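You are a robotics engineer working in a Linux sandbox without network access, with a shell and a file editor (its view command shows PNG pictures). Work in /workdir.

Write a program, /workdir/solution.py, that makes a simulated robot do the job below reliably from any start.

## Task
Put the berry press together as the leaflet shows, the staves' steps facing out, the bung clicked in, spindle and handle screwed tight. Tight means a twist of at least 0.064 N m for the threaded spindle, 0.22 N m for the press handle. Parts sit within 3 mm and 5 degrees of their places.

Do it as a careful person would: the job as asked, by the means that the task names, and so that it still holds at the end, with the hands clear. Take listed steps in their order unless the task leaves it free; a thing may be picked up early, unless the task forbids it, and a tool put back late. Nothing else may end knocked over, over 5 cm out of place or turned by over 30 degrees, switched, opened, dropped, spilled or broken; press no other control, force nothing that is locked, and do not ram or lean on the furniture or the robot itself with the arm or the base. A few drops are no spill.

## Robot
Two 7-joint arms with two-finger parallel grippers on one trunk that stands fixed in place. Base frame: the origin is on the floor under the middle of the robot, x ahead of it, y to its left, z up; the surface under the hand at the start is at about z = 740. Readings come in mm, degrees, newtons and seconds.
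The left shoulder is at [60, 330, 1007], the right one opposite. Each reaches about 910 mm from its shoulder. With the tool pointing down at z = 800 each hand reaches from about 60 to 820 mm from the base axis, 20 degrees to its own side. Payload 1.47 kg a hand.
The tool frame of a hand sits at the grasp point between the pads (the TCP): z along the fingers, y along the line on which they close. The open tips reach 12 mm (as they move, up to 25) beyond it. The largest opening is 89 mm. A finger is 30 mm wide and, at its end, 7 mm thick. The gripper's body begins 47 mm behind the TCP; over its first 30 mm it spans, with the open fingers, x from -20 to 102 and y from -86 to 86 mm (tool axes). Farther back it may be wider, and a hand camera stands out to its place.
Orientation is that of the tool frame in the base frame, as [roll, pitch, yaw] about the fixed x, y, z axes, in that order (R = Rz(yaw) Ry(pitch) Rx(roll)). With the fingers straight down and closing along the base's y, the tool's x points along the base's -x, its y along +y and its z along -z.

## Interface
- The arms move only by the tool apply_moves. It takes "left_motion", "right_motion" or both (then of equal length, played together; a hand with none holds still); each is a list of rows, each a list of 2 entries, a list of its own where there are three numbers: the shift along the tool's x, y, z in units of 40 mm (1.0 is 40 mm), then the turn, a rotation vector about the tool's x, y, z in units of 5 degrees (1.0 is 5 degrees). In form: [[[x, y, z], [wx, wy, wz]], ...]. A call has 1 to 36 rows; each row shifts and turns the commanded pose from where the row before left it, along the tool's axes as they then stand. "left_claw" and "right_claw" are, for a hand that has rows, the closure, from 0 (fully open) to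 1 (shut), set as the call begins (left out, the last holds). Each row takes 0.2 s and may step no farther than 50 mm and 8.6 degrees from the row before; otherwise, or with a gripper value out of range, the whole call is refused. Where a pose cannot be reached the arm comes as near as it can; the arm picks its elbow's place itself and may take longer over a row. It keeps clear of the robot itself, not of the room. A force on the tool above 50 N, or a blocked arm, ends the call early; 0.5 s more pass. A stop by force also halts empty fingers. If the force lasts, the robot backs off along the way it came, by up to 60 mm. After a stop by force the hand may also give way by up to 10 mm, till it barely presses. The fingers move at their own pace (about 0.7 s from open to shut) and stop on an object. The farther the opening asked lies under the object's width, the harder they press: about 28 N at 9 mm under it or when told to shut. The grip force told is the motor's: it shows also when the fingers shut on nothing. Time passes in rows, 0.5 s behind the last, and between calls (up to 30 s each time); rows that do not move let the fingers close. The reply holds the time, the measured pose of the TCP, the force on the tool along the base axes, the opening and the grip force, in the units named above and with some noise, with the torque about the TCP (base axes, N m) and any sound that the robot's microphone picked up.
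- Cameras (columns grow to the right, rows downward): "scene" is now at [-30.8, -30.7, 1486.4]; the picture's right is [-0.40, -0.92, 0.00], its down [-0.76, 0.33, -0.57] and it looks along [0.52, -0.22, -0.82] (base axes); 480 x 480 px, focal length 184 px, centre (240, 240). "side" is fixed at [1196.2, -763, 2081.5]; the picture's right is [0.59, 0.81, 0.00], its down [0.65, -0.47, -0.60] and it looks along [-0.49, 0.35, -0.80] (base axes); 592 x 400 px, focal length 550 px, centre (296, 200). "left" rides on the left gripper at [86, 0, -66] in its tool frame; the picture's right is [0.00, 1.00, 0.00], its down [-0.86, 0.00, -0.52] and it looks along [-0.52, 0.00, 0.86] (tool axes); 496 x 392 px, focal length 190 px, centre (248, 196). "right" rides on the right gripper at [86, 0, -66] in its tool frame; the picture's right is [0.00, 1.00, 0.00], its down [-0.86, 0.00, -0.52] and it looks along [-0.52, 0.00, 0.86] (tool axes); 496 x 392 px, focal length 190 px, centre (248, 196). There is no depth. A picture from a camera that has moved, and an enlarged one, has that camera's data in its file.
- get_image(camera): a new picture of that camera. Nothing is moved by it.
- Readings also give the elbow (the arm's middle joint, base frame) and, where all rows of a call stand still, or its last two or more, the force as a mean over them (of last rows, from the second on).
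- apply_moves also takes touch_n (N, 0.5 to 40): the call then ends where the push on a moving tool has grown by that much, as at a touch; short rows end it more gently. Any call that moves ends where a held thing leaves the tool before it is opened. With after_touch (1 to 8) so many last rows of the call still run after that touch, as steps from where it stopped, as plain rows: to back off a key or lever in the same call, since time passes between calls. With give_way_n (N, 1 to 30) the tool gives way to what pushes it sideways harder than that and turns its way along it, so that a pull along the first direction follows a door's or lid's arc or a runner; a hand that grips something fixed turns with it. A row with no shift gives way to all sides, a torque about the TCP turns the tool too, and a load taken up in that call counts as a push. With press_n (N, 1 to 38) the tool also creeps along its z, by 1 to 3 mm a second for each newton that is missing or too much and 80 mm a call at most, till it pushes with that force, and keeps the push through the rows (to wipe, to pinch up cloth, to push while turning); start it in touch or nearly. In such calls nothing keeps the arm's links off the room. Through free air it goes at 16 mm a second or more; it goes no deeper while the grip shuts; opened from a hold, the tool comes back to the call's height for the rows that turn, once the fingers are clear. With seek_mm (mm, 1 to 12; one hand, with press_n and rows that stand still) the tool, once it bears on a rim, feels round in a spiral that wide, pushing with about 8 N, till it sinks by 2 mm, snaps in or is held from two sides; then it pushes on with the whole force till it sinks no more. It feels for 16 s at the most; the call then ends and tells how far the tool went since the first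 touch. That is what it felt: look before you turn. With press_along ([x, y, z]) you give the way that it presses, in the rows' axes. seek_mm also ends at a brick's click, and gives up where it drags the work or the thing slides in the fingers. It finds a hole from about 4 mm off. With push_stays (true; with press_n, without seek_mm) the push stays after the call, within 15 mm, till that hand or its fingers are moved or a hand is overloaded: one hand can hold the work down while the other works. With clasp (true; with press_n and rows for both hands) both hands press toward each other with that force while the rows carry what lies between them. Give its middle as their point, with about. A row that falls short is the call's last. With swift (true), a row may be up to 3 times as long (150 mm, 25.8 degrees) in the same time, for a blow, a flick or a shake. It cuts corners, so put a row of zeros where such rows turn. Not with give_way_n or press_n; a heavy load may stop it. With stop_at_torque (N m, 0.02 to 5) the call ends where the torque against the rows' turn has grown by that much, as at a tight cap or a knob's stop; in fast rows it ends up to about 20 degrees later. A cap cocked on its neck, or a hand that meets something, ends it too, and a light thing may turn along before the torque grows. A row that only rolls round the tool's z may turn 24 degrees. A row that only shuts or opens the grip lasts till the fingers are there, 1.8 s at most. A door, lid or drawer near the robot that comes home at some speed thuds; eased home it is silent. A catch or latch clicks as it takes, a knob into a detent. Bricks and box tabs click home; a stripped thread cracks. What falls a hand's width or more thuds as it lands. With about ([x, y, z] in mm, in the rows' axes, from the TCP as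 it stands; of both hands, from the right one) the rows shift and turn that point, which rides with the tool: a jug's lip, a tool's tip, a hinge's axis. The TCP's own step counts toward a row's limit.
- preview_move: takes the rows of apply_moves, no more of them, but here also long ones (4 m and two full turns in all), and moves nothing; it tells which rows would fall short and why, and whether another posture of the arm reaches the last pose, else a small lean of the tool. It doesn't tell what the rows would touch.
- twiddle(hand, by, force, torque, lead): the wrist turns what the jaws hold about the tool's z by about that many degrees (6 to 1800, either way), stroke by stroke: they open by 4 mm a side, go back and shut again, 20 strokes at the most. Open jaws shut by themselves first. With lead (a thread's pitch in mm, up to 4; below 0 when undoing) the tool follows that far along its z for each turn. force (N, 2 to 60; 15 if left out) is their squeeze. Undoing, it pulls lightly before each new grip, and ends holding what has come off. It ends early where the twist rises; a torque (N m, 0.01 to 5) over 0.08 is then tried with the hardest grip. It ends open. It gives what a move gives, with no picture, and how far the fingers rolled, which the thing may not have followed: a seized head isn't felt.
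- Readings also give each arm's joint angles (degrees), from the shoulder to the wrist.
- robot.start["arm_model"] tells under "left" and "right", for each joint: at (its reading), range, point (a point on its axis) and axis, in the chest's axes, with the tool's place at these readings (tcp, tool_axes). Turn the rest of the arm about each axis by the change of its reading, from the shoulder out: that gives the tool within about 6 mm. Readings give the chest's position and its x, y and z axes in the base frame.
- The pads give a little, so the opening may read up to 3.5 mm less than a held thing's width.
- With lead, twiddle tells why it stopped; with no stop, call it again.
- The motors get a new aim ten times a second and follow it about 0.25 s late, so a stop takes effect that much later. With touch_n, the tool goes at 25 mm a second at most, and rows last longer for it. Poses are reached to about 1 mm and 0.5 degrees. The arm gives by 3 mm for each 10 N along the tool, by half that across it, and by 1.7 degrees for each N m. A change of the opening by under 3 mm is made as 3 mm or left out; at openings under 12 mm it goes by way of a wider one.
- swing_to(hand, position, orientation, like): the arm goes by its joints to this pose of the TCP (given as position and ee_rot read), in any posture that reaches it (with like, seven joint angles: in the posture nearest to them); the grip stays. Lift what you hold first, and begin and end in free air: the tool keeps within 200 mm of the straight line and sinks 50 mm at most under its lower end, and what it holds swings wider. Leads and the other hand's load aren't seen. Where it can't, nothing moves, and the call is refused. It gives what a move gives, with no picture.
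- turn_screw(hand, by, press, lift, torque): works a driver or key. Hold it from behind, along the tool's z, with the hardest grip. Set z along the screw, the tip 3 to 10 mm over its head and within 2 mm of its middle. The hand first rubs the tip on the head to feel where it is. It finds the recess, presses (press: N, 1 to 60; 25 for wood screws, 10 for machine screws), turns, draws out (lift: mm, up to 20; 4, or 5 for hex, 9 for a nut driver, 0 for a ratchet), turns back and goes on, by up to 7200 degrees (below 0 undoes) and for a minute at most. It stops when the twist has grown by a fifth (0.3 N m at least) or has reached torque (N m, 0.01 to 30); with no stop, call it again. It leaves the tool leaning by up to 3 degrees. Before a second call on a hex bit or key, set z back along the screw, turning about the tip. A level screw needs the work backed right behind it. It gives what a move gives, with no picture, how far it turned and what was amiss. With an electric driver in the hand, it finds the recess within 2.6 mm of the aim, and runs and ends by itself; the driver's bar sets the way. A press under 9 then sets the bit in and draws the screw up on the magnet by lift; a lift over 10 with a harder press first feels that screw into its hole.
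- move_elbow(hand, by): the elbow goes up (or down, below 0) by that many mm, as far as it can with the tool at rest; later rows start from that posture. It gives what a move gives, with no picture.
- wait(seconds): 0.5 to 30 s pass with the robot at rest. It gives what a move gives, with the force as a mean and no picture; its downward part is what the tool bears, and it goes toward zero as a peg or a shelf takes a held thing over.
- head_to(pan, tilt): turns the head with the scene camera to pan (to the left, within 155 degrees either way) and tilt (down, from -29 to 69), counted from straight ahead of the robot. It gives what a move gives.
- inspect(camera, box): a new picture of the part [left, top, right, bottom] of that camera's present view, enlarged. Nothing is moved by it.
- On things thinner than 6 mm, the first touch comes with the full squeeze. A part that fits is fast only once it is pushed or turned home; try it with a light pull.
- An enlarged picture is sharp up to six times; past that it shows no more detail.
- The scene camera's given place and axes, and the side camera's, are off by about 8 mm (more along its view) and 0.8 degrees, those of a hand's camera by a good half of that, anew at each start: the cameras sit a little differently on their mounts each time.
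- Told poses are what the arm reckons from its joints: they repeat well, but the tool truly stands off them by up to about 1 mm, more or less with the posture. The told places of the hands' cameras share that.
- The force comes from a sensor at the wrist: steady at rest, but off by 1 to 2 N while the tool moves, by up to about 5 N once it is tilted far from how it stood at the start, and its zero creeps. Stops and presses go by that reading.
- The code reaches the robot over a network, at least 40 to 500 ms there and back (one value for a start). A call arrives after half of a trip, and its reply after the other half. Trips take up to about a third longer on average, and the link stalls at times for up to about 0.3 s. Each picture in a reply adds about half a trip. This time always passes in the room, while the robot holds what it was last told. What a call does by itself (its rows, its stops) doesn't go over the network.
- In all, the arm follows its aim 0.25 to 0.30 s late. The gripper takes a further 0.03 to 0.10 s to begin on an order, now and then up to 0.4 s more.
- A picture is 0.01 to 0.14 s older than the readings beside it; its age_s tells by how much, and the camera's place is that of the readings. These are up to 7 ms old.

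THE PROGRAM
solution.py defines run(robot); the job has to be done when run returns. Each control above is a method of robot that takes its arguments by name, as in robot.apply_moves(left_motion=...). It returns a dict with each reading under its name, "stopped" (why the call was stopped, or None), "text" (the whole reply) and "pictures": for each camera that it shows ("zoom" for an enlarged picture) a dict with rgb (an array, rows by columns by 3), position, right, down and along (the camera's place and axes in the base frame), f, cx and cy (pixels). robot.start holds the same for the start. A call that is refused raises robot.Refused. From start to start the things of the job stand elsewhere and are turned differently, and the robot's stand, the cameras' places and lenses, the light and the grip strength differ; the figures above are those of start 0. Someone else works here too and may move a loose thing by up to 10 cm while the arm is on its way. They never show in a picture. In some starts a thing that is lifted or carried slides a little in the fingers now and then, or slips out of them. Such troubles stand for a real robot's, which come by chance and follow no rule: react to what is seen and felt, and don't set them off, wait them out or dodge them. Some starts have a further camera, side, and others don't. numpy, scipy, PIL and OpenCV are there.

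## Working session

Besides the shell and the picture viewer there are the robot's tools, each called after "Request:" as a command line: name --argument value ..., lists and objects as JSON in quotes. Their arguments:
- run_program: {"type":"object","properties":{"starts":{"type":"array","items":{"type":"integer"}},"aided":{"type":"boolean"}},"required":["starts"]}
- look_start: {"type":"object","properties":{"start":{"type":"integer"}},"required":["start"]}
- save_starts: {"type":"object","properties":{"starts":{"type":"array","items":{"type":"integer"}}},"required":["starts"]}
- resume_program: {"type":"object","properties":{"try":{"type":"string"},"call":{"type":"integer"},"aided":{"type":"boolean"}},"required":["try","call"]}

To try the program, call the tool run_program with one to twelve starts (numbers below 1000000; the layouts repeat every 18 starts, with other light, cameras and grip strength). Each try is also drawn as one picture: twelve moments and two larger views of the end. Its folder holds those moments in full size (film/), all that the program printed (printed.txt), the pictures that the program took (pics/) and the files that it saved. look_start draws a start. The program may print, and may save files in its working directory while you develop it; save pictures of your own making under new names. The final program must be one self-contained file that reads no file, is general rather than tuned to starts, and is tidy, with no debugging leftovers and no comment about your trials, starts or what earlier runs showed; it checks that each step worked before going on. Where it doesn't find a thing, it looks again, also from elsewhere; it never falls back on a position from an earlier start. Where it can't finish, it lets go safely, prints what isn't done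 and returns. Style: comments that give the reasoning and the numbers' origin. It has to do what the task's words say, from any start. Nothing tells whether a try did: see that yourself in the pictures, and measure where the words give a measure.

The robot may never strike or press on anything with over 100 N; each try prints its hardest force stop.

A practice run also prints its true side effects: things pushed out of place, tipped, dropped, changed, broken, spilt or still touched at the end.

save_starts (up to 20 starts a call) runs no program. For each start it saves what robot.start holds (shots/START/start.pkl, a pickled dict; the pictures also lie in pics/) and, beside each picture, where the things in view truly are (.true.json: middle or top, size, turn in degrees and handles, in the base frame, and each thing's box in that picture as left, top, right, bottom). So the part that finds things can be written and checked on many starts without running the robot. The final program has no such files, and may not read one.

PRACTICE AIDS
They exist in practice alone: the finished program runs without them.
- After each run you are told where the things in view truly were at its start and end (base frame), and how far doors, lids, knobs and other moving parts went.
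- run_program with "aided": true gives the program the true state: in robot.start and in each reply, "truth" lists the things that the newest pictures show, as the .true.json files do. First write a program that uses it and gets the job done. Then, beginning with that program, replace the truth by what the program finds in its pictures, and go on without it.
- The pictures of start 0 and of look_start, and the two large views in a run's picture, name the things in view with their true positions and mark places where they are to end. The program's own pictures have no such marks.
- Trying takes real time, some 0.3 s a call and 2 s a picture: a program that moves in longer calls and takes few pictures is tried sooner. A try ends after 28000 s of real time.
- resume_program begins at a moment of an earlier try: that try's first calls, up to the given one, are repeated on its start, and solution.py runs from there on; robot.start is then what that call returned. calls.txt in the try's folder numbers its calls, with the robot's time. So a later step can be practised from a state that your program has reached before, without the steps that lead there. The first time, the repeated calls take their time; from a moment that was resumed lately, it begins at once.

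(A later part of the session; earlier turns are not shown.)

```bash
cd /workdir && cat src/f_job.py
```

```text
# ----------------------------------------------------------------------------------- job

HIGH = TABLE + 345                  # the hands clear the leaflet, the tallest thing, by 50 mm
AREA = (200, -900), (920, 480)      # where on the table the arms could reach anything
SEEN = 0.42                         # true fits get a support of 0.5 to 0.9, chance ones 0.3

# The leaflet's steps, in its order. The spout points along the base's x.
SEATS = [
    Seat('the bung', BUNG, shift(83, 0, 22.3), entry=2),
    Seat('the plate', PLATE, shift(z=20) @ turn(z=90), entry=30),
    Seat('the spindle', SPINDLE, shift(z=48.5), entry=1.5, threaded=True),
    *(Seat(f'stave {k + 1}', STAVE, turn(z=18 + 36 * k) @ shift(54, 0, 20), entry=20, lean=35)
      for k in range(10)),
    Seat('the hoop', HOOP, shift(z=99.5) @ turn(z=90), entry=25, push=14),
    # It is let go 3.5 mm over the plate, where the palm is about to meet the spindle.
    Seat('the lower block', BLOCK, shift(z=57.5), entry=97),
    Seat('the upper block', BLOCK, shift(z=88) @ turn(z=90), entry=66.5),
    Seat('the washer', WASHER, shift(z=122), entry=32.5),
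    Seat('the handle', HANDLE, shift(z=152.8), entry=1.7, threaded=True),
]
# Where to try next when a part stands on the rim of its seat: rings a little closer together
# than the chamfers are wide.
PECKS = [radius * turn(z=angle)[:2, 0] for radius, count in ((1, 6), (2, 8), (3, 12))
         for angle in np.arange(count) * 360 / count]


def trace(*a): print('   ', *[np.round(x, 2) if isinstance(x, (float, np.ndarray)) else x for x in a])  # DEV


class Job:
    def __init__(self, robot):
        self.robot = robot
        self.right, self.left = Arm(robot, 'right'), Arm(robot, 'left')
        self.base, self.leaflet = Thing(BASE), Thing(LEAFLET)
        rack, holder = Thing(RACK), Thing(HOLDER)
        # Large and plain things come first: once found they are masked out for the rest.
        self.inventory = [rack, holder] + [Thing(kind) for kind in (
            HOOP, HANDLE, BLOCK, BLOCK, PLATE, WASHER, STAND, BUNG)]
        self.inventory += [Thing(SPINDLE, HOLDER_SLOT, holder)]
        self.inventory += [Thing(STAVE, slot, rack) for slot in RACK_SLOTS]
        self.things = []            # those whose places are known
        self.area = AREA
        self.surveys = 0

    # --- getting about

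    def planner(self, part=None):
        return Planner(self.things, self.area, part)

    def travel(self, arm, goal):
        """Go to `goal` through free air, with the other arm out of the way."""
        other = self.left if arm is self.right else self.right
        if gap(other.tool, self.parking(other))[0] > 60:
            self.fly(other, self.parking(other))
        arm.lift_elbow()
        self.fly(arm, goal)

    def fly(self, arm, goal):
        held = arm.riders[0] if arm.riders else None
        stopped = arm.move(*self.planner(held).way(arm, goal))
        self.check_hold(arm)
        if stopped:
            raise Setback(f'the {arm.side} hand was stopped on its way')
        if gap(arm.tool, goal)[0] > 4 or gap(arm.tool, goal)[1] > 3:
            trace('short', gap(arm.tool, goal), arm.reply['text'][-300:])  # DEV
            arm.lift_elbow()
            arm.move(goal)

    @staticmethod
    def parking(arm):
        return tool_pose((310, 520 * arm.sign, HIGH), 180 - 50 * arm.sign)

    def approach(self, stance):
        arm = stance.arm
        self.travel(arm, stance.hover)
        self.check_arrival(arm, stance.hover, stance)

    @staticmethod
    def check_arrival(arm, pose, stance):
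        distance, angle = gap(arm.tool, pose)
        if distance > 4 or angle > 3:
            arm.failures.append(stance.tool)
            raise Awkward(f'the {arm.side} arm fell short of its aim')

    def withdraw(self, arm):
        """Straight up, until the hand and its load are clear of the press."""
        lowest = min([arm.tool[2, 3] - 25] + [part.skin()[:, 2].min() for part in arm.riders])
        if lowest < TABLE + 170:
            arm.move(raised(arm.tool, min(30, TABLE + 170 - lowest)), step=8)
            arm.move(raised(arm.tool, max(TABLE + 140 - lowest, 0)))

    # --- finding things

    def learn_table_colour(self, arm, picture):
        """Colours are judged against the table's, which cancels the light and the camera."""
        x, y = np.mgrid[350:680:10, -700:350:10].reshape(2, -1)
        points = np.c_[x, y, np.full(x.size, TABLE)]
        arm.table_colour = np.median(picture.colours(points[picture.shows(points)]), 0)

    def find_base(self):
        """The base is found first, with the camera as it is, to calibrate the camera on it."""
        arm = self.right
        for y in (-250, 0, -500, -120, -380):
            self.travel(arm, tool_pose((440, y, HIGH), 180, 20))
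            picture = arm.picture()
            self.learn_table_colour(arm, picture)
            if search(self.base, TopView([picture], *AREA), [], height_slack=25) > SEEN:
                self.base.pose = raised(self.base.pose, TABLE - self.base.pose[2, 3])
                self.things = [self.base]
                return
        raise Impasse('the base was not found')

    def calibrate(self, arm):
        """Find how the camera truly sits on the hand, from views of the base. The right
        camera finds the base's place along with that; the left takes it as known."""
        base, group = self.base, [self.base] + self.base.riders
        known, pictures, places = base.pose, [], []
        for distance, yaw, tilt in ((330, 215, 31), (215, 270, 0), (195, 180, 8), (245, 140, 31),
                                    (215, 80, 0), (260, 175, 40), (290, 120, 45), (290, 240, 45)):
            pose = arm.aim(carry(known, (0, 0, 30)), distance, yaw + arm.azimuth(known), tilt)
            if (len(pictures) == 5 or arm.strain(pose) > 5
                    or self.planner().spare(arm, pose, arm.opening) < 15):
                continue
            self.travel(arm, pose)
            picture = arm.close_up([base], 35)
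            # The mount may be off by 15 mm, and so may the first sight of the base.
            score = fit(group, [picture], self.things, (24, 24, 24, 0, 0, 5))
            trace('view', score, base.pose[:3, 3])  # DEV
            if score > SEEN:
                pictures.append(picture)
                places.append(base.pose[:3, 3] - known[:3, 3])
            base.pose = known
        if len(pictures) < (3 if arm is self.right else 1):
            raise Setback(f'the {arm.side} camera did not get a clear view of the base')
        # Each view shows the base off by its own error, less the camera's shift on its mount.
        free = float(arm is self.right)
        rates = np.vstack([np.c_[free * np.eye(3), -p.camera[:3, :3]] for p in pictures])
        errors = np.linalg.lstsq(rates, np.concatenate(places), rcond=None)[0]
        base.pose, arm.mount = shift(*errors[:3]) @ known, arm.mount @ shift(*errors[3:])
        for _ in range(2):
            self.adjust_mount(pictures, free)
        if free:
            choose_lookalike(base, pictures, self.things, 1)
        arm.calibrated = True
        return pictures

    def adjust_mount(self, pictures, free=1.0):
        score = fit([self.base] + self.base.riders, pictures, self.things, free * np.array((3, 3, 3, 0, 0, 2)),
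            mount_spread=(3, 3, 3, 1, 1, 1), search=False)
        trace('mount', score, self.base.pose[:3, 3], pictures[0].arm.mount[:3, 3], rotation_vector(pictures[0].arm.mount))  # DEV

    def overview(self):
        """Pictures of the whole table, each time from other places than the last."""
        x, y, yaw = ((450, 0, 180), (400, 70, 150), (480, -70, 205))[self.surveys % 3]
        stops = [y - 560, y - 250, y + 60]
        self.surveys += 1
        pictures = []
        for y in sorted(stops, reverse=self.right.tool[1, 3] > stops[1]):
            self.travel(self.right, tool_pose((x, y, HIGH), yaw, 28))
            pictures += self.right.quarters()
        return pictures

    def take_stock(self, pictures):
        """Find everything anew, since any loose thing may have been moved."""
        base = self.base
        self.things = [base] + base.riders
        if fit(self.things, sharpest(pictures, base.skin(), 4), [], on_table(3, 2)) < 0.55:
            search(base, TopView(pictures, *self.area), [])
        score, pose = TopView(pictures, *self.area).leaflet()
        if score > 0.3:
            self.leaflet.pose = pose
            self.things.append(self.leaflet)
        for thing in self.inventory:
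            if thing.host in (self.left, self.right):
                self.things.append(thing)
            elif not thing.host and self.find(thing, pictures):
                self.things += [thing] + thing.riders

    def find(self, thing, pictures):
        """Look for the thing on the table and in the seats where it has been."""
        score = search(thing, TopView(pictures, *self.area, self.things), self.things)
        results = [(score, thing.pose, None)]
        for host, pose in thing.haunts:
            thing.pose = host.pose @ pose
            score = refit([thing], sharpest(pictures, thing.skin(), 4), self.things,
                          (2, 2, 3, 3, 3, 3), (8, 8, 25, 12, 12, 10))
            results.append((score, thing.pose, host))
        score, thing.pose, host = max(results, key=lambda result: result[0])
        trace('find', thing.kind.name, [round(r[0], 2) for r in results], thing.middle, rotation_vector(thing.pose))  # DEV
        return score > SEEN - 0.05

    def get_bearings(self):
        for arm in self.left, self.right:
            arm.move(raised(arm.tool, HIGH - arm.tool[2, 3]), opening=FULL_OPENING)
        self.find_base()
        close = self.calibrate(self.right)
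        wide = self.overview()
        # Only where the base lies off the picture's middle does the camera's roll show.
        for _ in range(2):
            self.adjust_mount(close + wide)
        self.area = TopView(wide, *AREA).table_edges(self.base.pose[:2, 3])
        self.take_stock(wide)

    def next_part(self, kind):
        """The loose part of that kind that is nearest to the right arm."""
        for _ in range(3):
            parts = [thing for thing in self.things
                     if thing.kind is kind and thing.host is not self.base]
            if parts:
                return min(parts, key=lambda part: np.linalg.norm(part.middle - self.right.shoulder))
            self.take_stock(self.overview())
        raise Impasse(f'no loose {kind.name} was found')

    def lose(self, part):
        """The part is not where it was thought to be."""
        if part.host and part.host not in (self.left, self.right):
            part.haunts.append((part.host, part.local))
        part.put(part.pose)
        self.things.remove(part)

    # --- taking and leaving

    def check_hold(self, arm):
        # The pads give by up to 3.5 mm.
        if arm.riders and abs(arm.opening - arm.grip.width + 1) > 3.5:
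            part = arm.riders[0]
            trace('lost', arm.opening, arm.tool[:3, 3], arm.reply['text'][-300:])  # DEV
            self.lose(part)
            arm.jaws(arm.grip.loose)
            raise Setback(f'the {part.kind.name} is not in the fingers as it should be')

    def all_holds(self, part):
        return [(arm, grip) for arm in (self.right, self.left) for grip in part.kind.grips]

    def first_leg(self, part, holds, seat):
        leg = self.planner(part).route(holds, self.all_holds(part), seat,
                                       self.base.pose @ seat.pose)
        if not leg:
            raise Setback(f'there is no way to get the {part.kind.name} to its seat')
        return leg

    def pick(self, part, seat):
        """Take the part in the grip that leads on best toward its seat."""
        stances = self.planner(part).stances(self.all_holds(part), part.pose)
        leg = self.first_leg(part, {hold: stance.cost for hold, stance in stances.items()}, seat)
        arm, grip = leg.arm, leg.grip
        stance = stances[arm, grip]
        trace('pick', part.kind.name, part.middle, arm.side, 'grip', part.kind.grips.index(grip), 'cost', stance.cost, leg.cost, 'direct' if leg.seat else leg.tool[:3, 3], 'yaw', arm.split(stance.tool))  # DEV
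        if not arm.calibrated:
            self.calibrate(arm)
        self.approach(stance)

        before = part.pose
        picture = arm.close_up([part], 25)
        tilt = 0 if abs(part.skin()[:, 2].min() - TABLE) < 1 else 2
        score = refit([part], [picture], self.things, (4, 4, 0, tilt, tilt, 4), (20, 20, 0, tilt, tilt, 20))
        trace('sight', score, part.pose[:3, 3] - before[:3, 3], gap(part.pose, before)[1])  # DEV
        if score < SEEN:
            self.lose(part)
            raise Setback(f'the {part.kind.name} is not where it was')
        if not part.host and (part.kind is STAVE or part.pose[2, 2] < 0.5):
            choose_lookalike(part, [picture], self.things, 2)
        if gap(part.pose, before)[0] > 6 or gap(part.pose, before)[1] > 10:
            raise Awkward(f'the {part.kind.name} lies otherwise than it seemed')

        tool = part.pose @ inverse(before) @ stance.tool
        planner = self.planner(part)
        opening = next((opening for opening in (grip.wide, (grip.wide + grip.loose) / 2)
                        if planner.spare(arm, tool, opening) > 3), grip.loose)
        arm.move(raised(tool, arm.tool[2, 3] - tool[2, 3]), opening=opening)
        self.descend(arm, tool, stance)
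        arm.settle(tool)
        arm.jaws(0)
        if part.host:
            part.haunts.append((part.host, part.local))
        part.put(arm.tool @ inverse(grip.tool), arm)
        arm.grip = grip
        trace('gripped', arm.opening, arm.force, gap(arm.tool, tool))  # DEV
        self.check_hold(arm)
        arm.move(raised(tool, 30), step=8)
        self.check_hold(arm)
        arm.move(raised(tool, stance.hover[2, 3] - stance.tool[2, 3]))
        self.check_hold(arm)

    def descend(self, arm, pose, stance):
        """Down to `pose` through what should be free air, stopping at any touch."""
        for _ in range(2):          # the force reads 1 to 2 N off while the tool moves
            arm.feel(pose, 3.0, step=5)
            self.check_hold(arm)
            if not arm.reply['stopped'] or gap(arm.tool, pose)[0] < 2:
                return self.check_arrival(arm, pose, stance)
            trace('touch', arm.tool[:3, 3] - pose[:3, 3], arm.force)  # DEV
            arm.move(raised(arm.tool, 4))
        raise Setback(f'the {arm.side} hand met something on its way down')

    def see_held(self, arm, picture):
        """Find how the part sits between the pads, where it can slide and swivel."""
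        part, before = arm.riders[0], arm.riders[0].local
        score = refit([part], [picture], self.things, (3, 0.5, 3, 0.7, 3, 1), (12, 0.5, 25, 0.7, 25, 1),
                      arm.tool @ shift(z=17))
        d = shift(z=-17) @ part.local @ inverse(before) @ shift(z=17); trace('held', score, d[:3, 3], rotation_vector(d))  # DEV
        if score < SEEN - 0.1:
            part.local = before

    def see_press(self, picture):
        before = self.base.pose
        # The parts in it have play, so the base alone counts while enough of it shows.
        score = refit([self.base], [picture], self.things, (2, 2, 0.7, 0, 0, 0.5), (15, 15, 0.7, 0, 0, 8),
                      before)
        trace('press', score, self.base.pose[:3, 3], rotation_vector(turn(z=180) @ self.base.pose)[2])  # DEV
        if score < SEEN:
            self.base.pose = before
            raise Setback('the base is not where it was')

    def deliver(self, arm, seat):
        """Bring the held part to its seat, or to a stop on the table. True if it is seated."""
        part = arm.riders[0]
        grip = copy.copy(arm.grip)
        grip.tool = inverse(part.local)
        stance = self.first_leg(part, {(arm, grip): 0}, seat)
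        trace('deliver', 'seat' if stance.seat else stance.tool[:3, 3], stance.cost, arm.split(stance.tool))  # DEV
        self.approach(stance)
        self.see_held(arm, arm.close_up([part], 20))
        goal = stance.part_pose
        tool = goal @ inverse(part.local)
        lean = np.degrees(np.arccos(-tool[2, 2]))
        if (self.planner(part).spare(arm, tool, grip.loose) < 0 or arm.strain(tool) == np.inf
                or stance.seat and lean > seat.lean):
            raise Awkward(f'the {part.kind.name} has shifted in the fingers')
        if stance.seat:
            self.insert(part, seat, inverse(self.base.pose) @ goal, stance)
            return True
        arm.move(raised(tool, stance.hover[2, 3] - stance.tool[2, 3]))
        self.descend(arm, raised(tool, 8), stance)
        left = arm.feel(raised(tool, -4), 1.5, step=1.5) - 4
        trace('set down', left, arm.force)  # DEV
        self.check_hold(arm)
        self.release(arm, goal, None)
        arm.move(raised(arm.tool, 30), raised(arm.tool, stance.hover[2, 3] - arm.tool[2, 3]), step=15)
        return False

    def release(self, arm, pose, host):
        arm.riders[0].put(pose, host)
        arm.jaws(arm.grip.loose)

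    # --- setting in

    def insert(self, part, seat, local, stance):
        """Lower the held part into its seat, whose pose in the base's frame is `local`."""
        arm = self.right

        def tool(height, offset=(0, 0)):
            return shift(*offset, height) @ self.base.pose @ local @ inverse(part.local)

        part.haunts.append((self.base, local))
        top = stance.hover[2, 3] - stance.tool[2, 3]
        arm.move(tool(top))
        self.see_press(arm.close_up([self.base]))
        if top > seat.entry + 50:
            # Seen from close by, the base shares the errors with which the part was seen.
            arm.move(tool(top))
            self.descend(arm, tool(seat.entry + 12), stance)
            self.see_press(arm.close_up([self.base]))
        self.descend(arm, tool(seat.entry + 6), stance)
        for offset in [(0, 0)] + PECKS:
            arm.move(raised(arm.tool, 2.5), tool(seat.entry + 4, offset))
            arm.settle(tool(seat.entry + 4, offset), 0.3)
            left = arm.feel(tool(-2, offset), 2.5) - 2
            trace('insert', np.round(offset, 1), left, arm.force, arm.tool[:2, 3] - tool(0)[:2, 3])  # DEV
            self.check_hold(arm)
            if left < max(seat.entry - 3, 1.5):
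                break
        else:
            raise Setback(f'{seat.name} would not enter its seat')
        if left > 1.5:
            left = arm.feel(tool(-0.5, offset), seat.push) - 0.5
            trace('pushed', left, arm.force)  # DEV
            self.check_hold(arm)
        if seat.threaded:
            self.start_thread(part)
        self.release(arm, self.base.pose @ local, self.base)
        self.finish(part, seat, stance)

    def finish(self, part, seat, stance):
        arm = self.right
        if part.kind is SPINDLE:
            self.screw(part, 88, 11.5, 1.25, 0.11, 41.5)
        elif part.kind is HANDLE:
            self.screw(part, 22.5, 28, 4, 0.30, 133)
        elif part.kind is BLOCK and seat.pose[2, 3] < 60:
            part.local = raised(part.local, -3.5)
        self.withdraw(arm)
        self.check_seated(part, seat)
        if part.kind is BUNG:
            self.click(part)
        elif part.kind is HOOP:
            self.level_hoop(part)

    def check_seated(self, part, seat):
        """Look whether the part is where it was left."""
        arm, expected = self.right, part.pose
        picture = arm.close_up([part], 20)
        score = fit([part], [picture], self.things, (3, 3, 6, 3, 3, 4))
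        d = inverse(expected) @ part.pose; trace('seated', score, d[:3, 3], rotation_vector(d))  # DEV
        part.pose = expected

    def start_thread(self, part):
        """Turn the part by 200 degrees under a light push, so that it stays on when let go."""
        arm = self.right
        axis = shift(*part.pose[:3, 3])
        poses = [axis @ turn(z=-8 * k) @ inverse(axis) @ arm.tool for k in range(1, 26)]
        down = (-arm.tool[2, :3]).tolist()
        arm.play([[[0, 0, 0], [0, 0, 0]]] * 4, press_n=5, press_along=down)
        arm.play(arm.rows([raised(pose, arm.tool[2, 3] - pose[2, 3]) for pose in poses]), press_n=5, press_along=down, stop_at_torque=0.15)
        self.check_hold(arm)
        pressed = arm.force[2]
        here = arm.tool
        trace('rolled', arm.tool[:3, 3], arm.force, arm.reply['stopped'])  # DEV
        arm.move(raised(here, 3.5), step=1)
        trace('pulled', arm.tool[2, 3] - here[2, 3], arm.force, pressed)  # DEV
        arm.move(here)

    def screw(self, part, height, width, pitch, torque, depth):
        """Screw the part down with the fingertips `height` above its underside."""
        arm = self.right
        grip = Grip((0, 0, height), 0, width, 5)
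        tool = tool_pose(carry(part.pose, (0, 0, height + tip_length(width) - 0.5)),
                         arm.split(arm.tool)[1] + arm.azimuth(arm.tool))
        arm.move(tool, step=5)
        arm.settle(tool)
        for _ in range(12):
            reply = arm.read(self.robot.twiddle(hand='right', by=720, force=20, torque=torque, lead=pitch))
            trace('twiddle', arm.tool[:3, 3], reply['text'][-200:].split('\n')[-3:])  # DEV
            if 'twist' in reply['text']:
                break
        part.local = raised(part.local, depth - part.local[2, 3])

    def click(self, bung):
        """Press the bung home with the shut fingers: they would slip on it at 28 N."""
        arm = self.right
        tips = Grip((0, 0, 36.4), 0, 0, 0)
        planner = self.planner(bung)
        stance = planner.stance(arm, tips, bung.pose, 40)
        arm.jaws(0)
        self.approach(stance)
        arm.heard = ''
        arm.feel(raised(stance.tool, -4), 2.0)
        for force in (10, 18, 25, 30, 34, 38):
            arm.play([[[0, 0, 0], [0, 0, 0]]] * 4, press_n=force)
            trace('click', force, arm.tool[:3, 3] - stance.tool[:3, 3], arm.force, arm.heard)  # DEV
            if 'snap' in arm.heard:
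                break
        bung.local = raised(bung.local, -1.5)
        self.withdraw(arm)

    def level_hoop(self, hoop):
        """Pushed by one lug the snug hoop stays up on the other side, so push that down too."""
        arm = self.right
        here = carry(inverse(hoop.pose), arm.tool[:3, 3])
        tool = shift(*hoop.pose[:3, 0] * -2 * here[0]) @ arm.tool
        low = raised(tool, hoop.pose[2, 3] + 2 + 25.3 + 5 - tool[2, 3])
        arm.move(tool)
        arm.feel(low, 3.0, step=5)
        arm.settle(low)
        arm.jaws(0)
        rest = arm.force[2]
        for _ in range(8):
            arm.move(raised(low, arm.tool[2, 3] - 1.8 - low[2, 3]), step=3)
            trace('lug', arm.tool[:3, 3], arm.force)  # DEV
            if arm.force[2] - rest > 10:
                break
        arm.jaws(28)
        self.withdraw(arm)

    # --- the whole

    def add(self, seat):
        """Get a part into that seat, starting over after each setback."""
        part, setbacks = None, 0
        for _ in range(30):
            try:
                arm = next((arm for arm in (self.left, self.right) if arm.riders), None)
                if arm:
                    part = arm.riders[0]
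                    if self.deliver(arm, seat):
                        return
                else:
                    if part not in self.things:
                        part = self.next_part(seat.kind)
                    self.pick(part, seat)
            except Setback as why:
                print(f'Setback with {seat.name}: {why}.')
                for arm in self.left, self.right:
                    self.withdraw(arm)
                if not isinstance(why, Awkward):
                    setbacks += 1
                    if setbacks > 3:
                        break
                    self.take_stock(self.overview())
        raise Impasse(f'{seat.name} could not be set in')


def run(robot):
    job = Job(robot)
    try:
        job.get_bearings()
        for seat in SEATS:
            trace('=====', seat.name, job.right.reply['time'])  # DEV
            job.add(seat)
        job.travel(job.right, job.parking(job.right))
    except Impasse as why:
        print(why)
```

```bash
cd /workdir && cat src/a_geometry.py src/b_parts.py
```

```text
"""Put the berry press together.

Every part has a small CAD-like model. The hand cameras find the parts by matching the
models' edges, a planner picks grips that are within reach and clear of the neighbours, and
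each part is set in by touch. The right hand assembles. The left hand only passes on what
the right cannot reach, by way of a free spot on the table.

Lengths are in mm, angles in degrees, forces in N. A pose is a 4 x 4 matrix.
"""
import copy

import cv2
import numpy as np
from scipy.spatial import ConvexHull, cKDTree
from scipy.spatial.transform import Rotation

TABLE = 740.0                       # height of the table top, from the task


class Setback(Exception):
    """A step did not work; looking again and retrying may cure it."""


class Awkward(Setback):
    """The hand cannot do it from this stance; it takes a new plan, but no new look."""


class Impasse(Exception):
    """The job cannot go on."""


# ------------------------------------------------------------------------------ geometry

def shift(x=0.0, y=0.0, z=0.0):
    pose = np.eye(4)
    pose[:3, 3] = x, y, z
    return pose


def turn(x=0.0, y=0.0, z=0.0):
    """The pose turned by the rotation vector (x, y, z)."""
    pose = np.eye(4)
    pose[:3, :3] = Rotation.from_rotvec([x, y, z], degrees=True).as_matrix()
    return pose


def inverse(pose):
    return np.linalg.inv(pose)


def carry(pose, points):
    """Points given in the frame `pose`, expressed in its parent frame."""
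    return np.asarray(points, float) @ pose[:3, :3].T + pose[:3, 3]


def rotation_vector(pose):
    return Rotation.from_matrix(pose[:3, :3]).as_rotvec(degrees=True)


def gap(a, b):
    """Distance and angle between two poses."""
    step = inverse(a) @ b
    return np.linalg.norm(step[:3, 3]), np.linalg.norm(rotation_vector(step))


def raised(pose, height):
    return shift(z=height) @ pose


def box_corners(low, high):
    return np.array([(x, y, z) for x in (low[0], high[0]) for y in (low[1], high[1])
                     for z in (low[2], high[2])], float)


STILL = np.eye(4)
DOWN = turn(y=180)                  # fingers down, camera on the robot's side


def tool_pose(position, yaw, tilt=0.0):
    """Fingers down, turned by `yaw`; a positive `tilt` lifts the camera's side."""
    return shift(*position) @ turn(z=yaw) @ DOWN @ turn(y=tilt)


class Shape:
    """A model: sharp edges and cylinders to be seen, convex solids to hide and to touch."""

    def __init__(self, spacing=3.0):
        self.spacing = spacing
        self.points, self.tangents = np.zeros((0, 3)), np.zeros((0, 3))
        self.cylinders = []         # their outline depends on where the eye is
        self.solids = []            # (corners, planes) of what blocks the view
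        self.skin = np.zeros((0, 3))

    def _edge(self, points, tangents, at):
        self.points = np.vstack([self.points, carry(at, points)])
        self.tangents = np.vstack([self.tangents, tangents @ at[:3, :3].T])

    def line(self, start, end, at=STILL):
        start, span = np.array(start, float), np.subtract(end, start)
        length = np.linalg.norm(span)
        count = max(1, int(length / self.spacing))
        along = np.arange(1, count + 1)[:, None] / (count + 1)
        self._edge(start + along * span, np.tile(span / length, (count, 1)), at)

    def ring(self, radius, z, at=STILL):
        angles = np.linspace(0, 2 * np.pi, int(np.clip(2.5 * radius, 20, 72)), endpoint=False)
        c, s = np.cos(angles), np.sin(angles)
        self._edge(np.c_[radius * c, radius * s, z + 0 * c], np.c_[-s, c, 0 * c], at)

    def solid(self, corners, at=STILL, hides=True):
        corners = carry(at, corners)
        hull = ConvexHull(corners)
        if hides:
            self.solids.append((corners, np.unique(hull.equations.round(3), axis=0)))
        # Points on its faces, so close that no part of the gripper slips between them.
        points, pitch = [corners], max(4.0, 0.8 * self.spacing)
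        for a, b, c in corners[hull.simplices]:
            count = int(max(np.linalg.norm(v) for v in (b - a, c - a, c - b)) / pitch) + 1
            i, j = np.nonzero(np.add.outer(np.arange(count + 1), np.arange(count + 1)) <= count)
            points.append(a + np.outer(i / count, b - a) + np.outer(j / count, c - a))
        points = np.vstack([self.skin] + points)
        self.skin = points[np.unique(np.round(points / pitch), axis=0, return_index=True)[1]]

    def box(self, low, high, at=STILL):
        corners = box_corners(low, high)
        self.solid(corners, at)
        for i in range(8):
            for bit in (1, 2, 4):
                if not i & bit:
                    self.line(corners[i], corners[i | bit], at)

    def disc(self, radius, bottom, top, at=STILL, hides=True):
        """A round solid with no edges of its own."""
        angles = np.linspace(0, 2 * np.pi, 24, endpoint=False)
        self.solid([(radius * np.cos(a), radius * np.sin(a), z)
                    for a in angles for z in (bottom, top)], at, hides)

    def wall(self, inner, outer, bottom, top, hides=True):
        """A ring-shaped solid, made of 24 straight pieces."""
        half = inner * np.tan(np.pi / 24)
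        for k in range(24):
            self.solid(box_corners((inner, -half, bottom), (outer, half, top)),
                       turn(z=15 * k), hides)

    def cylinder(self, radius, bottom, top, at=STILL, rims=True):
        self.disc(radius, bottom, top, at)
        self.cylinders.append((*carry(at, [(0, 0, bottom), (0, 0, top)]), radius))
        if rims:
            self.ring(radius, bottom, at)
            self.ring(radius, top, at)

    def edges(self, eye):
        """Edge points and their directions, with the cylinders' outlines as seen from `eye`."""
        points, tangents = [self.points], [self.tangents]
        for start, end, radius in self.cylinders:
            length = np.linalg.norm(end - start)
            axis = (end - start) / length
            toward = eye - start - axis * ((eye - start) @ axis)
            distance = np.linalg.norm(toward)
            if distance < 1.5 * radius:
                continue
            toward, cosine = toward / distance, radius / distance
            aside = np.cross(axis, toward) * np.sqrt(1 - cosine ** 2)
            count = max(2, int(length / self.spacing))
            spine = start + np.arange(1, count + 1)[:, None] / (count + 1) * (end - start)
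            for sign in (1, -1):
                points.append(spine + radius * (cosine * toward + sign * aside))
                tangents.append(np.tile(axis, (count, 1)))
        return np.vstack(points), np.vstack(tangents)

    def hides(self, points, eye):
        """For each point, whether one of the solids stands between it and the eye."""
        hidden = np.zeros(len(points), bool)
        for _, planes in self.solids:
            # The solid is shrunk by 0.3 mm, so that it does not hide its own edges.
            room = -planes[:, 3] - 0.3 - points @ planes[:, :3].T
            rate = (eye - points) @ planes[:, :3].T
            crossing = room / np.where(abs(rate) < 1e-9, 1e-9, rate)
            enters = np.where(rate < 0, crossing, 0).max(1)
            leaves = np.where(rate >= 0, crossing, 1).min(1)
            hidden |= np.maximum(enters, 0) < np.minimum(leaves, 1)
        return hidden


# --------------------------------------------------------------------------------- parts
# Sizes were measured on the parts. Each model's origin is the middle of its underside when
# it stands as in the press.

ALONG_X = turn(y=90)                # lays a cylinder's axis along x


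def base_shape():
    """The spout points along x."""
    shape = Shape(spacing=6)
    for k in range(10):
        pocket = turn(z=18 + 36 * k)
        for side in (-12.3, 12.3):
            shape.line((48, side, 40), (62, side, 40), pocket)
        for radius, half, z in ((65.3, 20, 42), (63, 12, 42), (46, 12, 41.3), (42.8, 12, 41.3)):
            shape.line((radius, -half, z), (radius, half, z), pocket)
        shape.solid(box_corners((42.8, -14, 20), (65.3, 14, 40)), pocket)
    shape.cylinder(9, 20, 50, rims=False)
    shape.ring(9, 50)
    shape.ring(4, 50)
    shape.ring(98.65, 30.1)
    shape.ring(94.5, 30.7)
    shape.ring(9.3, 24, shift(83))
    shape.ring(6.2, 24, shift(83))
    shape.cylinder(5.7, 98, 113, shift(z=9) @ ALONG_X, rims=False)
    shape.ring(5.7, 113, shift(z=9) @ ALONG_X)
    shape.disc(98.6, 0, 20)
    shape.wall(94.5, 98.6, 20, 30.7, hides=False)
    shape.wall(63, 68, 38, 42, hides=False)
    return shape


def round_shape(radius, height, hole=None):
    shape = Shape()
    shape.cylinder(radius, 0, height)
    if hole:
        shape.ring(hole, height)
        shape.ring(hole, 0)
    return shape


def bung_shape():
    """A spool with a short peg under it."""
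    shape = Shape(spacing=1.5)
    shape.cylinder(5.75, 0, 4.6, rims=False)
    shape.cylinder(8.55, 4.6, 8.5, rims=False)
    shape.cylinder(7.05, 12, 29, rims=False)
    shape.cylinder(8.55, 32.5, 36, rims=False)
    shape.disc(7, 8, 33)
    for radius, z in ((5.75, 0), (8.55, 4.6), (8.2, 36.4)):
        shape.ring(radius, z)
    return shape


def plate_shape():
    shape = round_shape(40.6, 15.5)
    shape.box((-35, -15.35, 15.5), (35, 15.35, 34))
    shape.ring(10.5, 34)
    return shape


def spindle_shape():
    shape = Shape()
    shape.cylinder(5.9, 8, 110, rims=False)
    shape.disc(4, 0, 113)
    shape.ring(4.8, 113)
    return shape


def stave_shape():
    """The step is on the +x side."""
    shape = Shape(spacing=4)
    outline = [(-7.4, 0), (7.4, 0), (7.4, 79.5), (1.45, 79.5), (1.45, 100.7), (-2, 104.6),
               (-7.4, 104.6)]
    for (x0, z0), (x1, z1) in zip(outline, outline[1:] + outline[:1]):
        shape.line((x0, -11.9, z0), (x0, 11.9, z0))
        for y in (-11.9, 11.9):
            shape.line((x0, y, z0), (x1, y, z1))
    shape.solid(box_corners((-7.4, -11.9, 0), (7.4, 11.9, 79.5)))
    shape.solid([(x, y, z) for x, z in outline[3:] + [(-7.4, 78), (1.45, 78)]
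                 for y in (-11.9, 11.9)])
    return shape


def hoop_shape():
    shape = Shape()
    for radius in (58, 60.7):
        shape.ring(radius, 0)
        shape.ring(radius, 16.9)
    shape.wall(58.1, 60.5, 0, 16.9)
    for side in (0, 180):
        shape.box((60.7, -7.5, 1.6), (88.3, 7.5, 15.5), turn(z=side))
    return shape


def block_shape():
    shape = Shape()
    shape.box((-33.8, -14.85, 0), (33.8, 14.85, 33.8))
    shape.ring(7.3, 33.8)
    shape.ring(7.3, 0)
    return shape


def handle_shape():
    """A threaded hub with two arms along x."""
    shape = round_shape(13.7, 26, 6.2)
    for side in (0, 180):
        arm = turn(z=side) @ shift(z=15.8) @ ALONG_X
        shape.cylinder(5.3, 14, 41, arm, rims=False)
        shape.cylinder(7.75, 45.5, 52, arm, rims=False)
        shape.disc(5.3, 41, 54.5, arm)
        shape.line((54.5, -4, 15.8), (54.5, 4, 15.8), turn(z=side))
    return shape


def rack_shape():
    shape = Shape(spacing=6)
    shape.box((-48, -135, 0), (48, 135, 27.8))
    return shape


def leaflet_shape():
    """A board that leans back along x from its lower edge, on a foot plate. It is taken a
    little larger than it is (424 mm wide), since it is located less well than the parts."""
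    shape = Shape(spacing=10)
    shape.solid([(x + depth, y, z) for x, z in ((0, 0), (149, 272)) for depth in (-4, 4)
                 for y in (-220, 220)])
    shape.solid(box_corners((0, -212, 0), (190, 212, 2)))
    return shape


def tip_length(opening):
    """How far the fingertips reach beyond the TCP: the jaws swing on links."""
    return np.interp(opening, (0, 18, 31, 45, 62, 88.8), (24.7, 25.3, 25, 23.6, 21, 12.5))


PAD = 16.0                          # half the width of a finger


class Grip:
    """A way to hold a part: `tool` is the tool's pose in the part's frame."""

    def __init__(self, point, across, width, play, tilt=0.0, corner=0.0, cost=0.0):
        """The fingertips' edge, at `corner` from its middle, lies on `point`. With `across`
        0 the jaws close along the part's y. `play` is the room on each side when letting go."""
        self.tool = tool_pose(point, across, tilt) @ shift(-corner, 0, -tip_length(width))
        self.width, self.cost = width, cost
        self.wide = min(width + 18, 88)
        self.loose = min(width + 2 * play, 88)


def grips_from_above(point, across, width, play, cost=0.0):
    """The straight grip, and leaning ones for a part that is hard to get at."""
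    grips = [Grip(point, across, width, play, cost=cost)]
    for tilt in (15, -15, 30, -30):
        # The lower corner of the pad goes no deeper than the straight grip's edge.
        corner = carry(shift(*point) @ turn(z=across), (np.sign(tilt) * 9, 0, 0))
        grips.append(Grip(corner, across, width, play, tilt, -np.sign(tilt) * PAD,
                          cost + abs(tilt) / 5))
    return grips


def standing_up(point, across, width, below):
    """The grip that stands up a part lying on its side facing `across`, `below` mm under
    `point`. It leans by 55 degrees, as far as the wrist clears the table; after a quarter turn
    the part is upright and the tool leans 35 degrees the other way."""
    corner = carry(shift(*point) @ turn(z=across), (min(below - 1.5, 12), 0, 0))
    return [Grip(corner, across, width, 8, -35, -PAD, cost=2)]


def grips_when_lying(point, across, width, below):
    """Grips from above on such a part, to move it to where there is room to stand it up."""
    lying = shift(*point) @ turn(z=across) @ turn(y=-90)
    grips = [grip for side in (0, 180) for grip in
             grips_from_above((0, 0, -min(below - 1.5, 12)), side, width, 6, cost=2)]
    for grip in grips:
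        grip.tool = lying @ grip.tool
    return grips


class Kind:
    """What is known of one sort of thing."""

    def __init__(self, name, shape, colour, grips=(), fold=1, lying=(), lookalikes=(180,)):
        """`colour` is its brightness and its blue over red, as logarithms against the table
        around it. It looks the same `fold` times in a turn about z, and nearly so after the
        turns in `lookalikes`. `lying` lists the rotations, besides upright, in which it can
        rest."""
        self.name, self.shape, self.grips, self.fold = name, shape, list(grips), fold
        self.colour, self.lookalikes = np.array(colour), lookalikes
        self.symmetries = [turn(z=360 * k / fold) for k in range(fold)]
        self.rests = [STILL]
        for rotation in lying:
            skin = carry(rotation, shape.skin)
            x, y, _ = (skin.min(0) + skin.max(0)) / 2
            self.rests.append(shift(-x, -y, -skin[:, 2].min()) @ rotation)
        self.middle = (shape.skin.min(0) + shape.skin.max(0)) / 2
        self.radius = np.linalg.norm(shape.skin - self.middle, axis=1).max()


ROUND = 24                          # a round part is tried in steps of 15 degrees
ON_SIDE = [turn(y=90)]

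BASE = Kind('base', base_shape(), (-0.65, -0.1), lookalikes=range(36, 360, 36))
RACK = Kind('rack', rack_shape(), (-0.45, -0.17))
LEAFLET = Kind('leaflet', leaflet_shape(), (0, 0.35))
HOLDER = Kind('spindle holder', round_shape(26.2, 30.7), (-0.33, -0.16), fold=ROUND)
STAND = Kind('bung stand', round_shape(18, 10.7, 6.4), (-0.4, -0.17), fold=ROUND)
BUNG = Kind('bung', bung_shape(), (0, 0.12), fold=ROUND, lying=ON_SIDE,
            grips=grips_from_above((0, 0, 26), 0, 17, 6)
            + standing_up((0, 0, 32), 0, 17, 8.5) + grips_when_lying((0, 0, 18), 0, 17, 8.5))
PLATE = Kind('plate', plate_shape(), (-0.1, -0.02), fold=2,
             grips=grips_from_above((0, 0, 19), 0, 31, 5))
SPINDLE = Kind('spindle', spindle_shape(), (-0.4, 0.3), fold=ROUND, lying=ON_SIDE,
               grips=grips_from_above((0, 0, 88), 0, 11.5, 5)
               + standing_up((0, 0, 95), 0, 11.5, 5.9)
               + grips_when_lying((0, 0, 60), 0, 11.5, 5.9))
STAVE = Kind('stave', stave_shape(), (-0.35, -0.17),
             lying=[turn(y=90), turn(y=-90), turn(x=90), turn(x=-90)],
             grips=[grip for side in (0, 180) for grip in
                    grips_from_above((-3, 0, 88), side + 90, 9, 4.5)
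                    + [Grip((-3, y, 88), side + 90, 9, 4.5, cost=0.5) for y in (-3, 3)]
                    + standing_up((-3, 0, 94), side + 90, 9, 11.9)
                    + standing_up((0, 0, 90), side, 23.8, 7.4)
                    + grips_when_lying((0, 0, 50), side + 90, 14.8, 11.9)
                    + grips_when_lying((0, 0, 50), side, 23.8, 7.4)])
# The hoop goes on by a lug. Its wall serves to bring it nearer when no lug is in reach.
HOOP = Kind('hoop', hoop_shape(), (-1.15, 0.07), fold=2,
            grips=grips_from_above((78, 0, 2), 0, 15.5, 6)
            + grips_from_above((78, 0, 2), 180, 15.5, 6, cost=1)
            + [Grip(carry(turn(z=angle), (58.3, 0, 2)), angle + side, 4.5, 8, cost=3)
               for angle in (45, 67, 90, 113, 135) for side in (90, 270)])
# The spindle's tip meets the palm unless the lower block is held by its top 6.5 mm.
BLOCK = Kind('block', block_shape(), (-0.7, -0.19), fold=2,
             lying=[turn(x=90), turn(y=90)],
             grips=grips_from_above((0, 0, 15), 0, 30, 4)
             + grips_from_above((0, 0, 27.3), 0, 30, 4, cost=2)
             + grips_from_above((0, 0, 15), 90, 67.6, 5, cost=6)
             + [grip for side in (0, 180) for grip in
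                standing_up((0, 0, 24), side + 90, 67.6, 14.85)
                + standing_up((0, 0, 24), side, 30, 33.8)
                + grips_when_lying((0, 0, 17), side + 90, 67.6, 14.85)
                + grips_when_lying((0, 0, 17), side, 30, 33.8)])
WASHER = Kind('washer', round_shape(20.6, 11.2, 6.7), (-0.27, 0.23), fold=ROUND,
              grips=grips_from_above((0, 0, 2), 0, 41, 5))
HANDLE = Kind('handle', handle_shape(), (-0.66, -0.38), fold=2,
              grips=grips_from_above((0, 0, 6), 0, 28, 5))

RACK_SLOTS = [shift(x, 54 * k, 6) for x in (25, -25) for k in range(-2, 3)]
HOLDER_SLOT = shift(z=4.8)


class Thing:
    """One thing on the table, in a hand or in the press."""

    def __init__(self, kind, pose=STILL, host=None):
        """With a `host` (the rack, the holder, a hand or the base) it moves along with that."""
        self.kind, self.host, self.riders = kind, None, []
        self.local = pose
        self.put(pose, host)
        self.haunts = []            # (host, pose in it): where to look first if it goes missing

    @property
    def pose(self):
        return self.host.pose @ self.local if self.host else self.local

    @pose.setter
    def pose(self, pose):
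        self.local = inverse(self.host.pose) @ pose if self.host else pose

    def put(self, pose, host=None):
        if self.host:
            self.host.riders.remove(self)
        self.host = host
        if host:
            host.riders.append(self)
        self.pose = pose

    @property
    def middle(self):
        return carry(self.pose, self.kind.middle)

    def skin(self):
        return carry(self.pose, self.kind.shape.skin)
```

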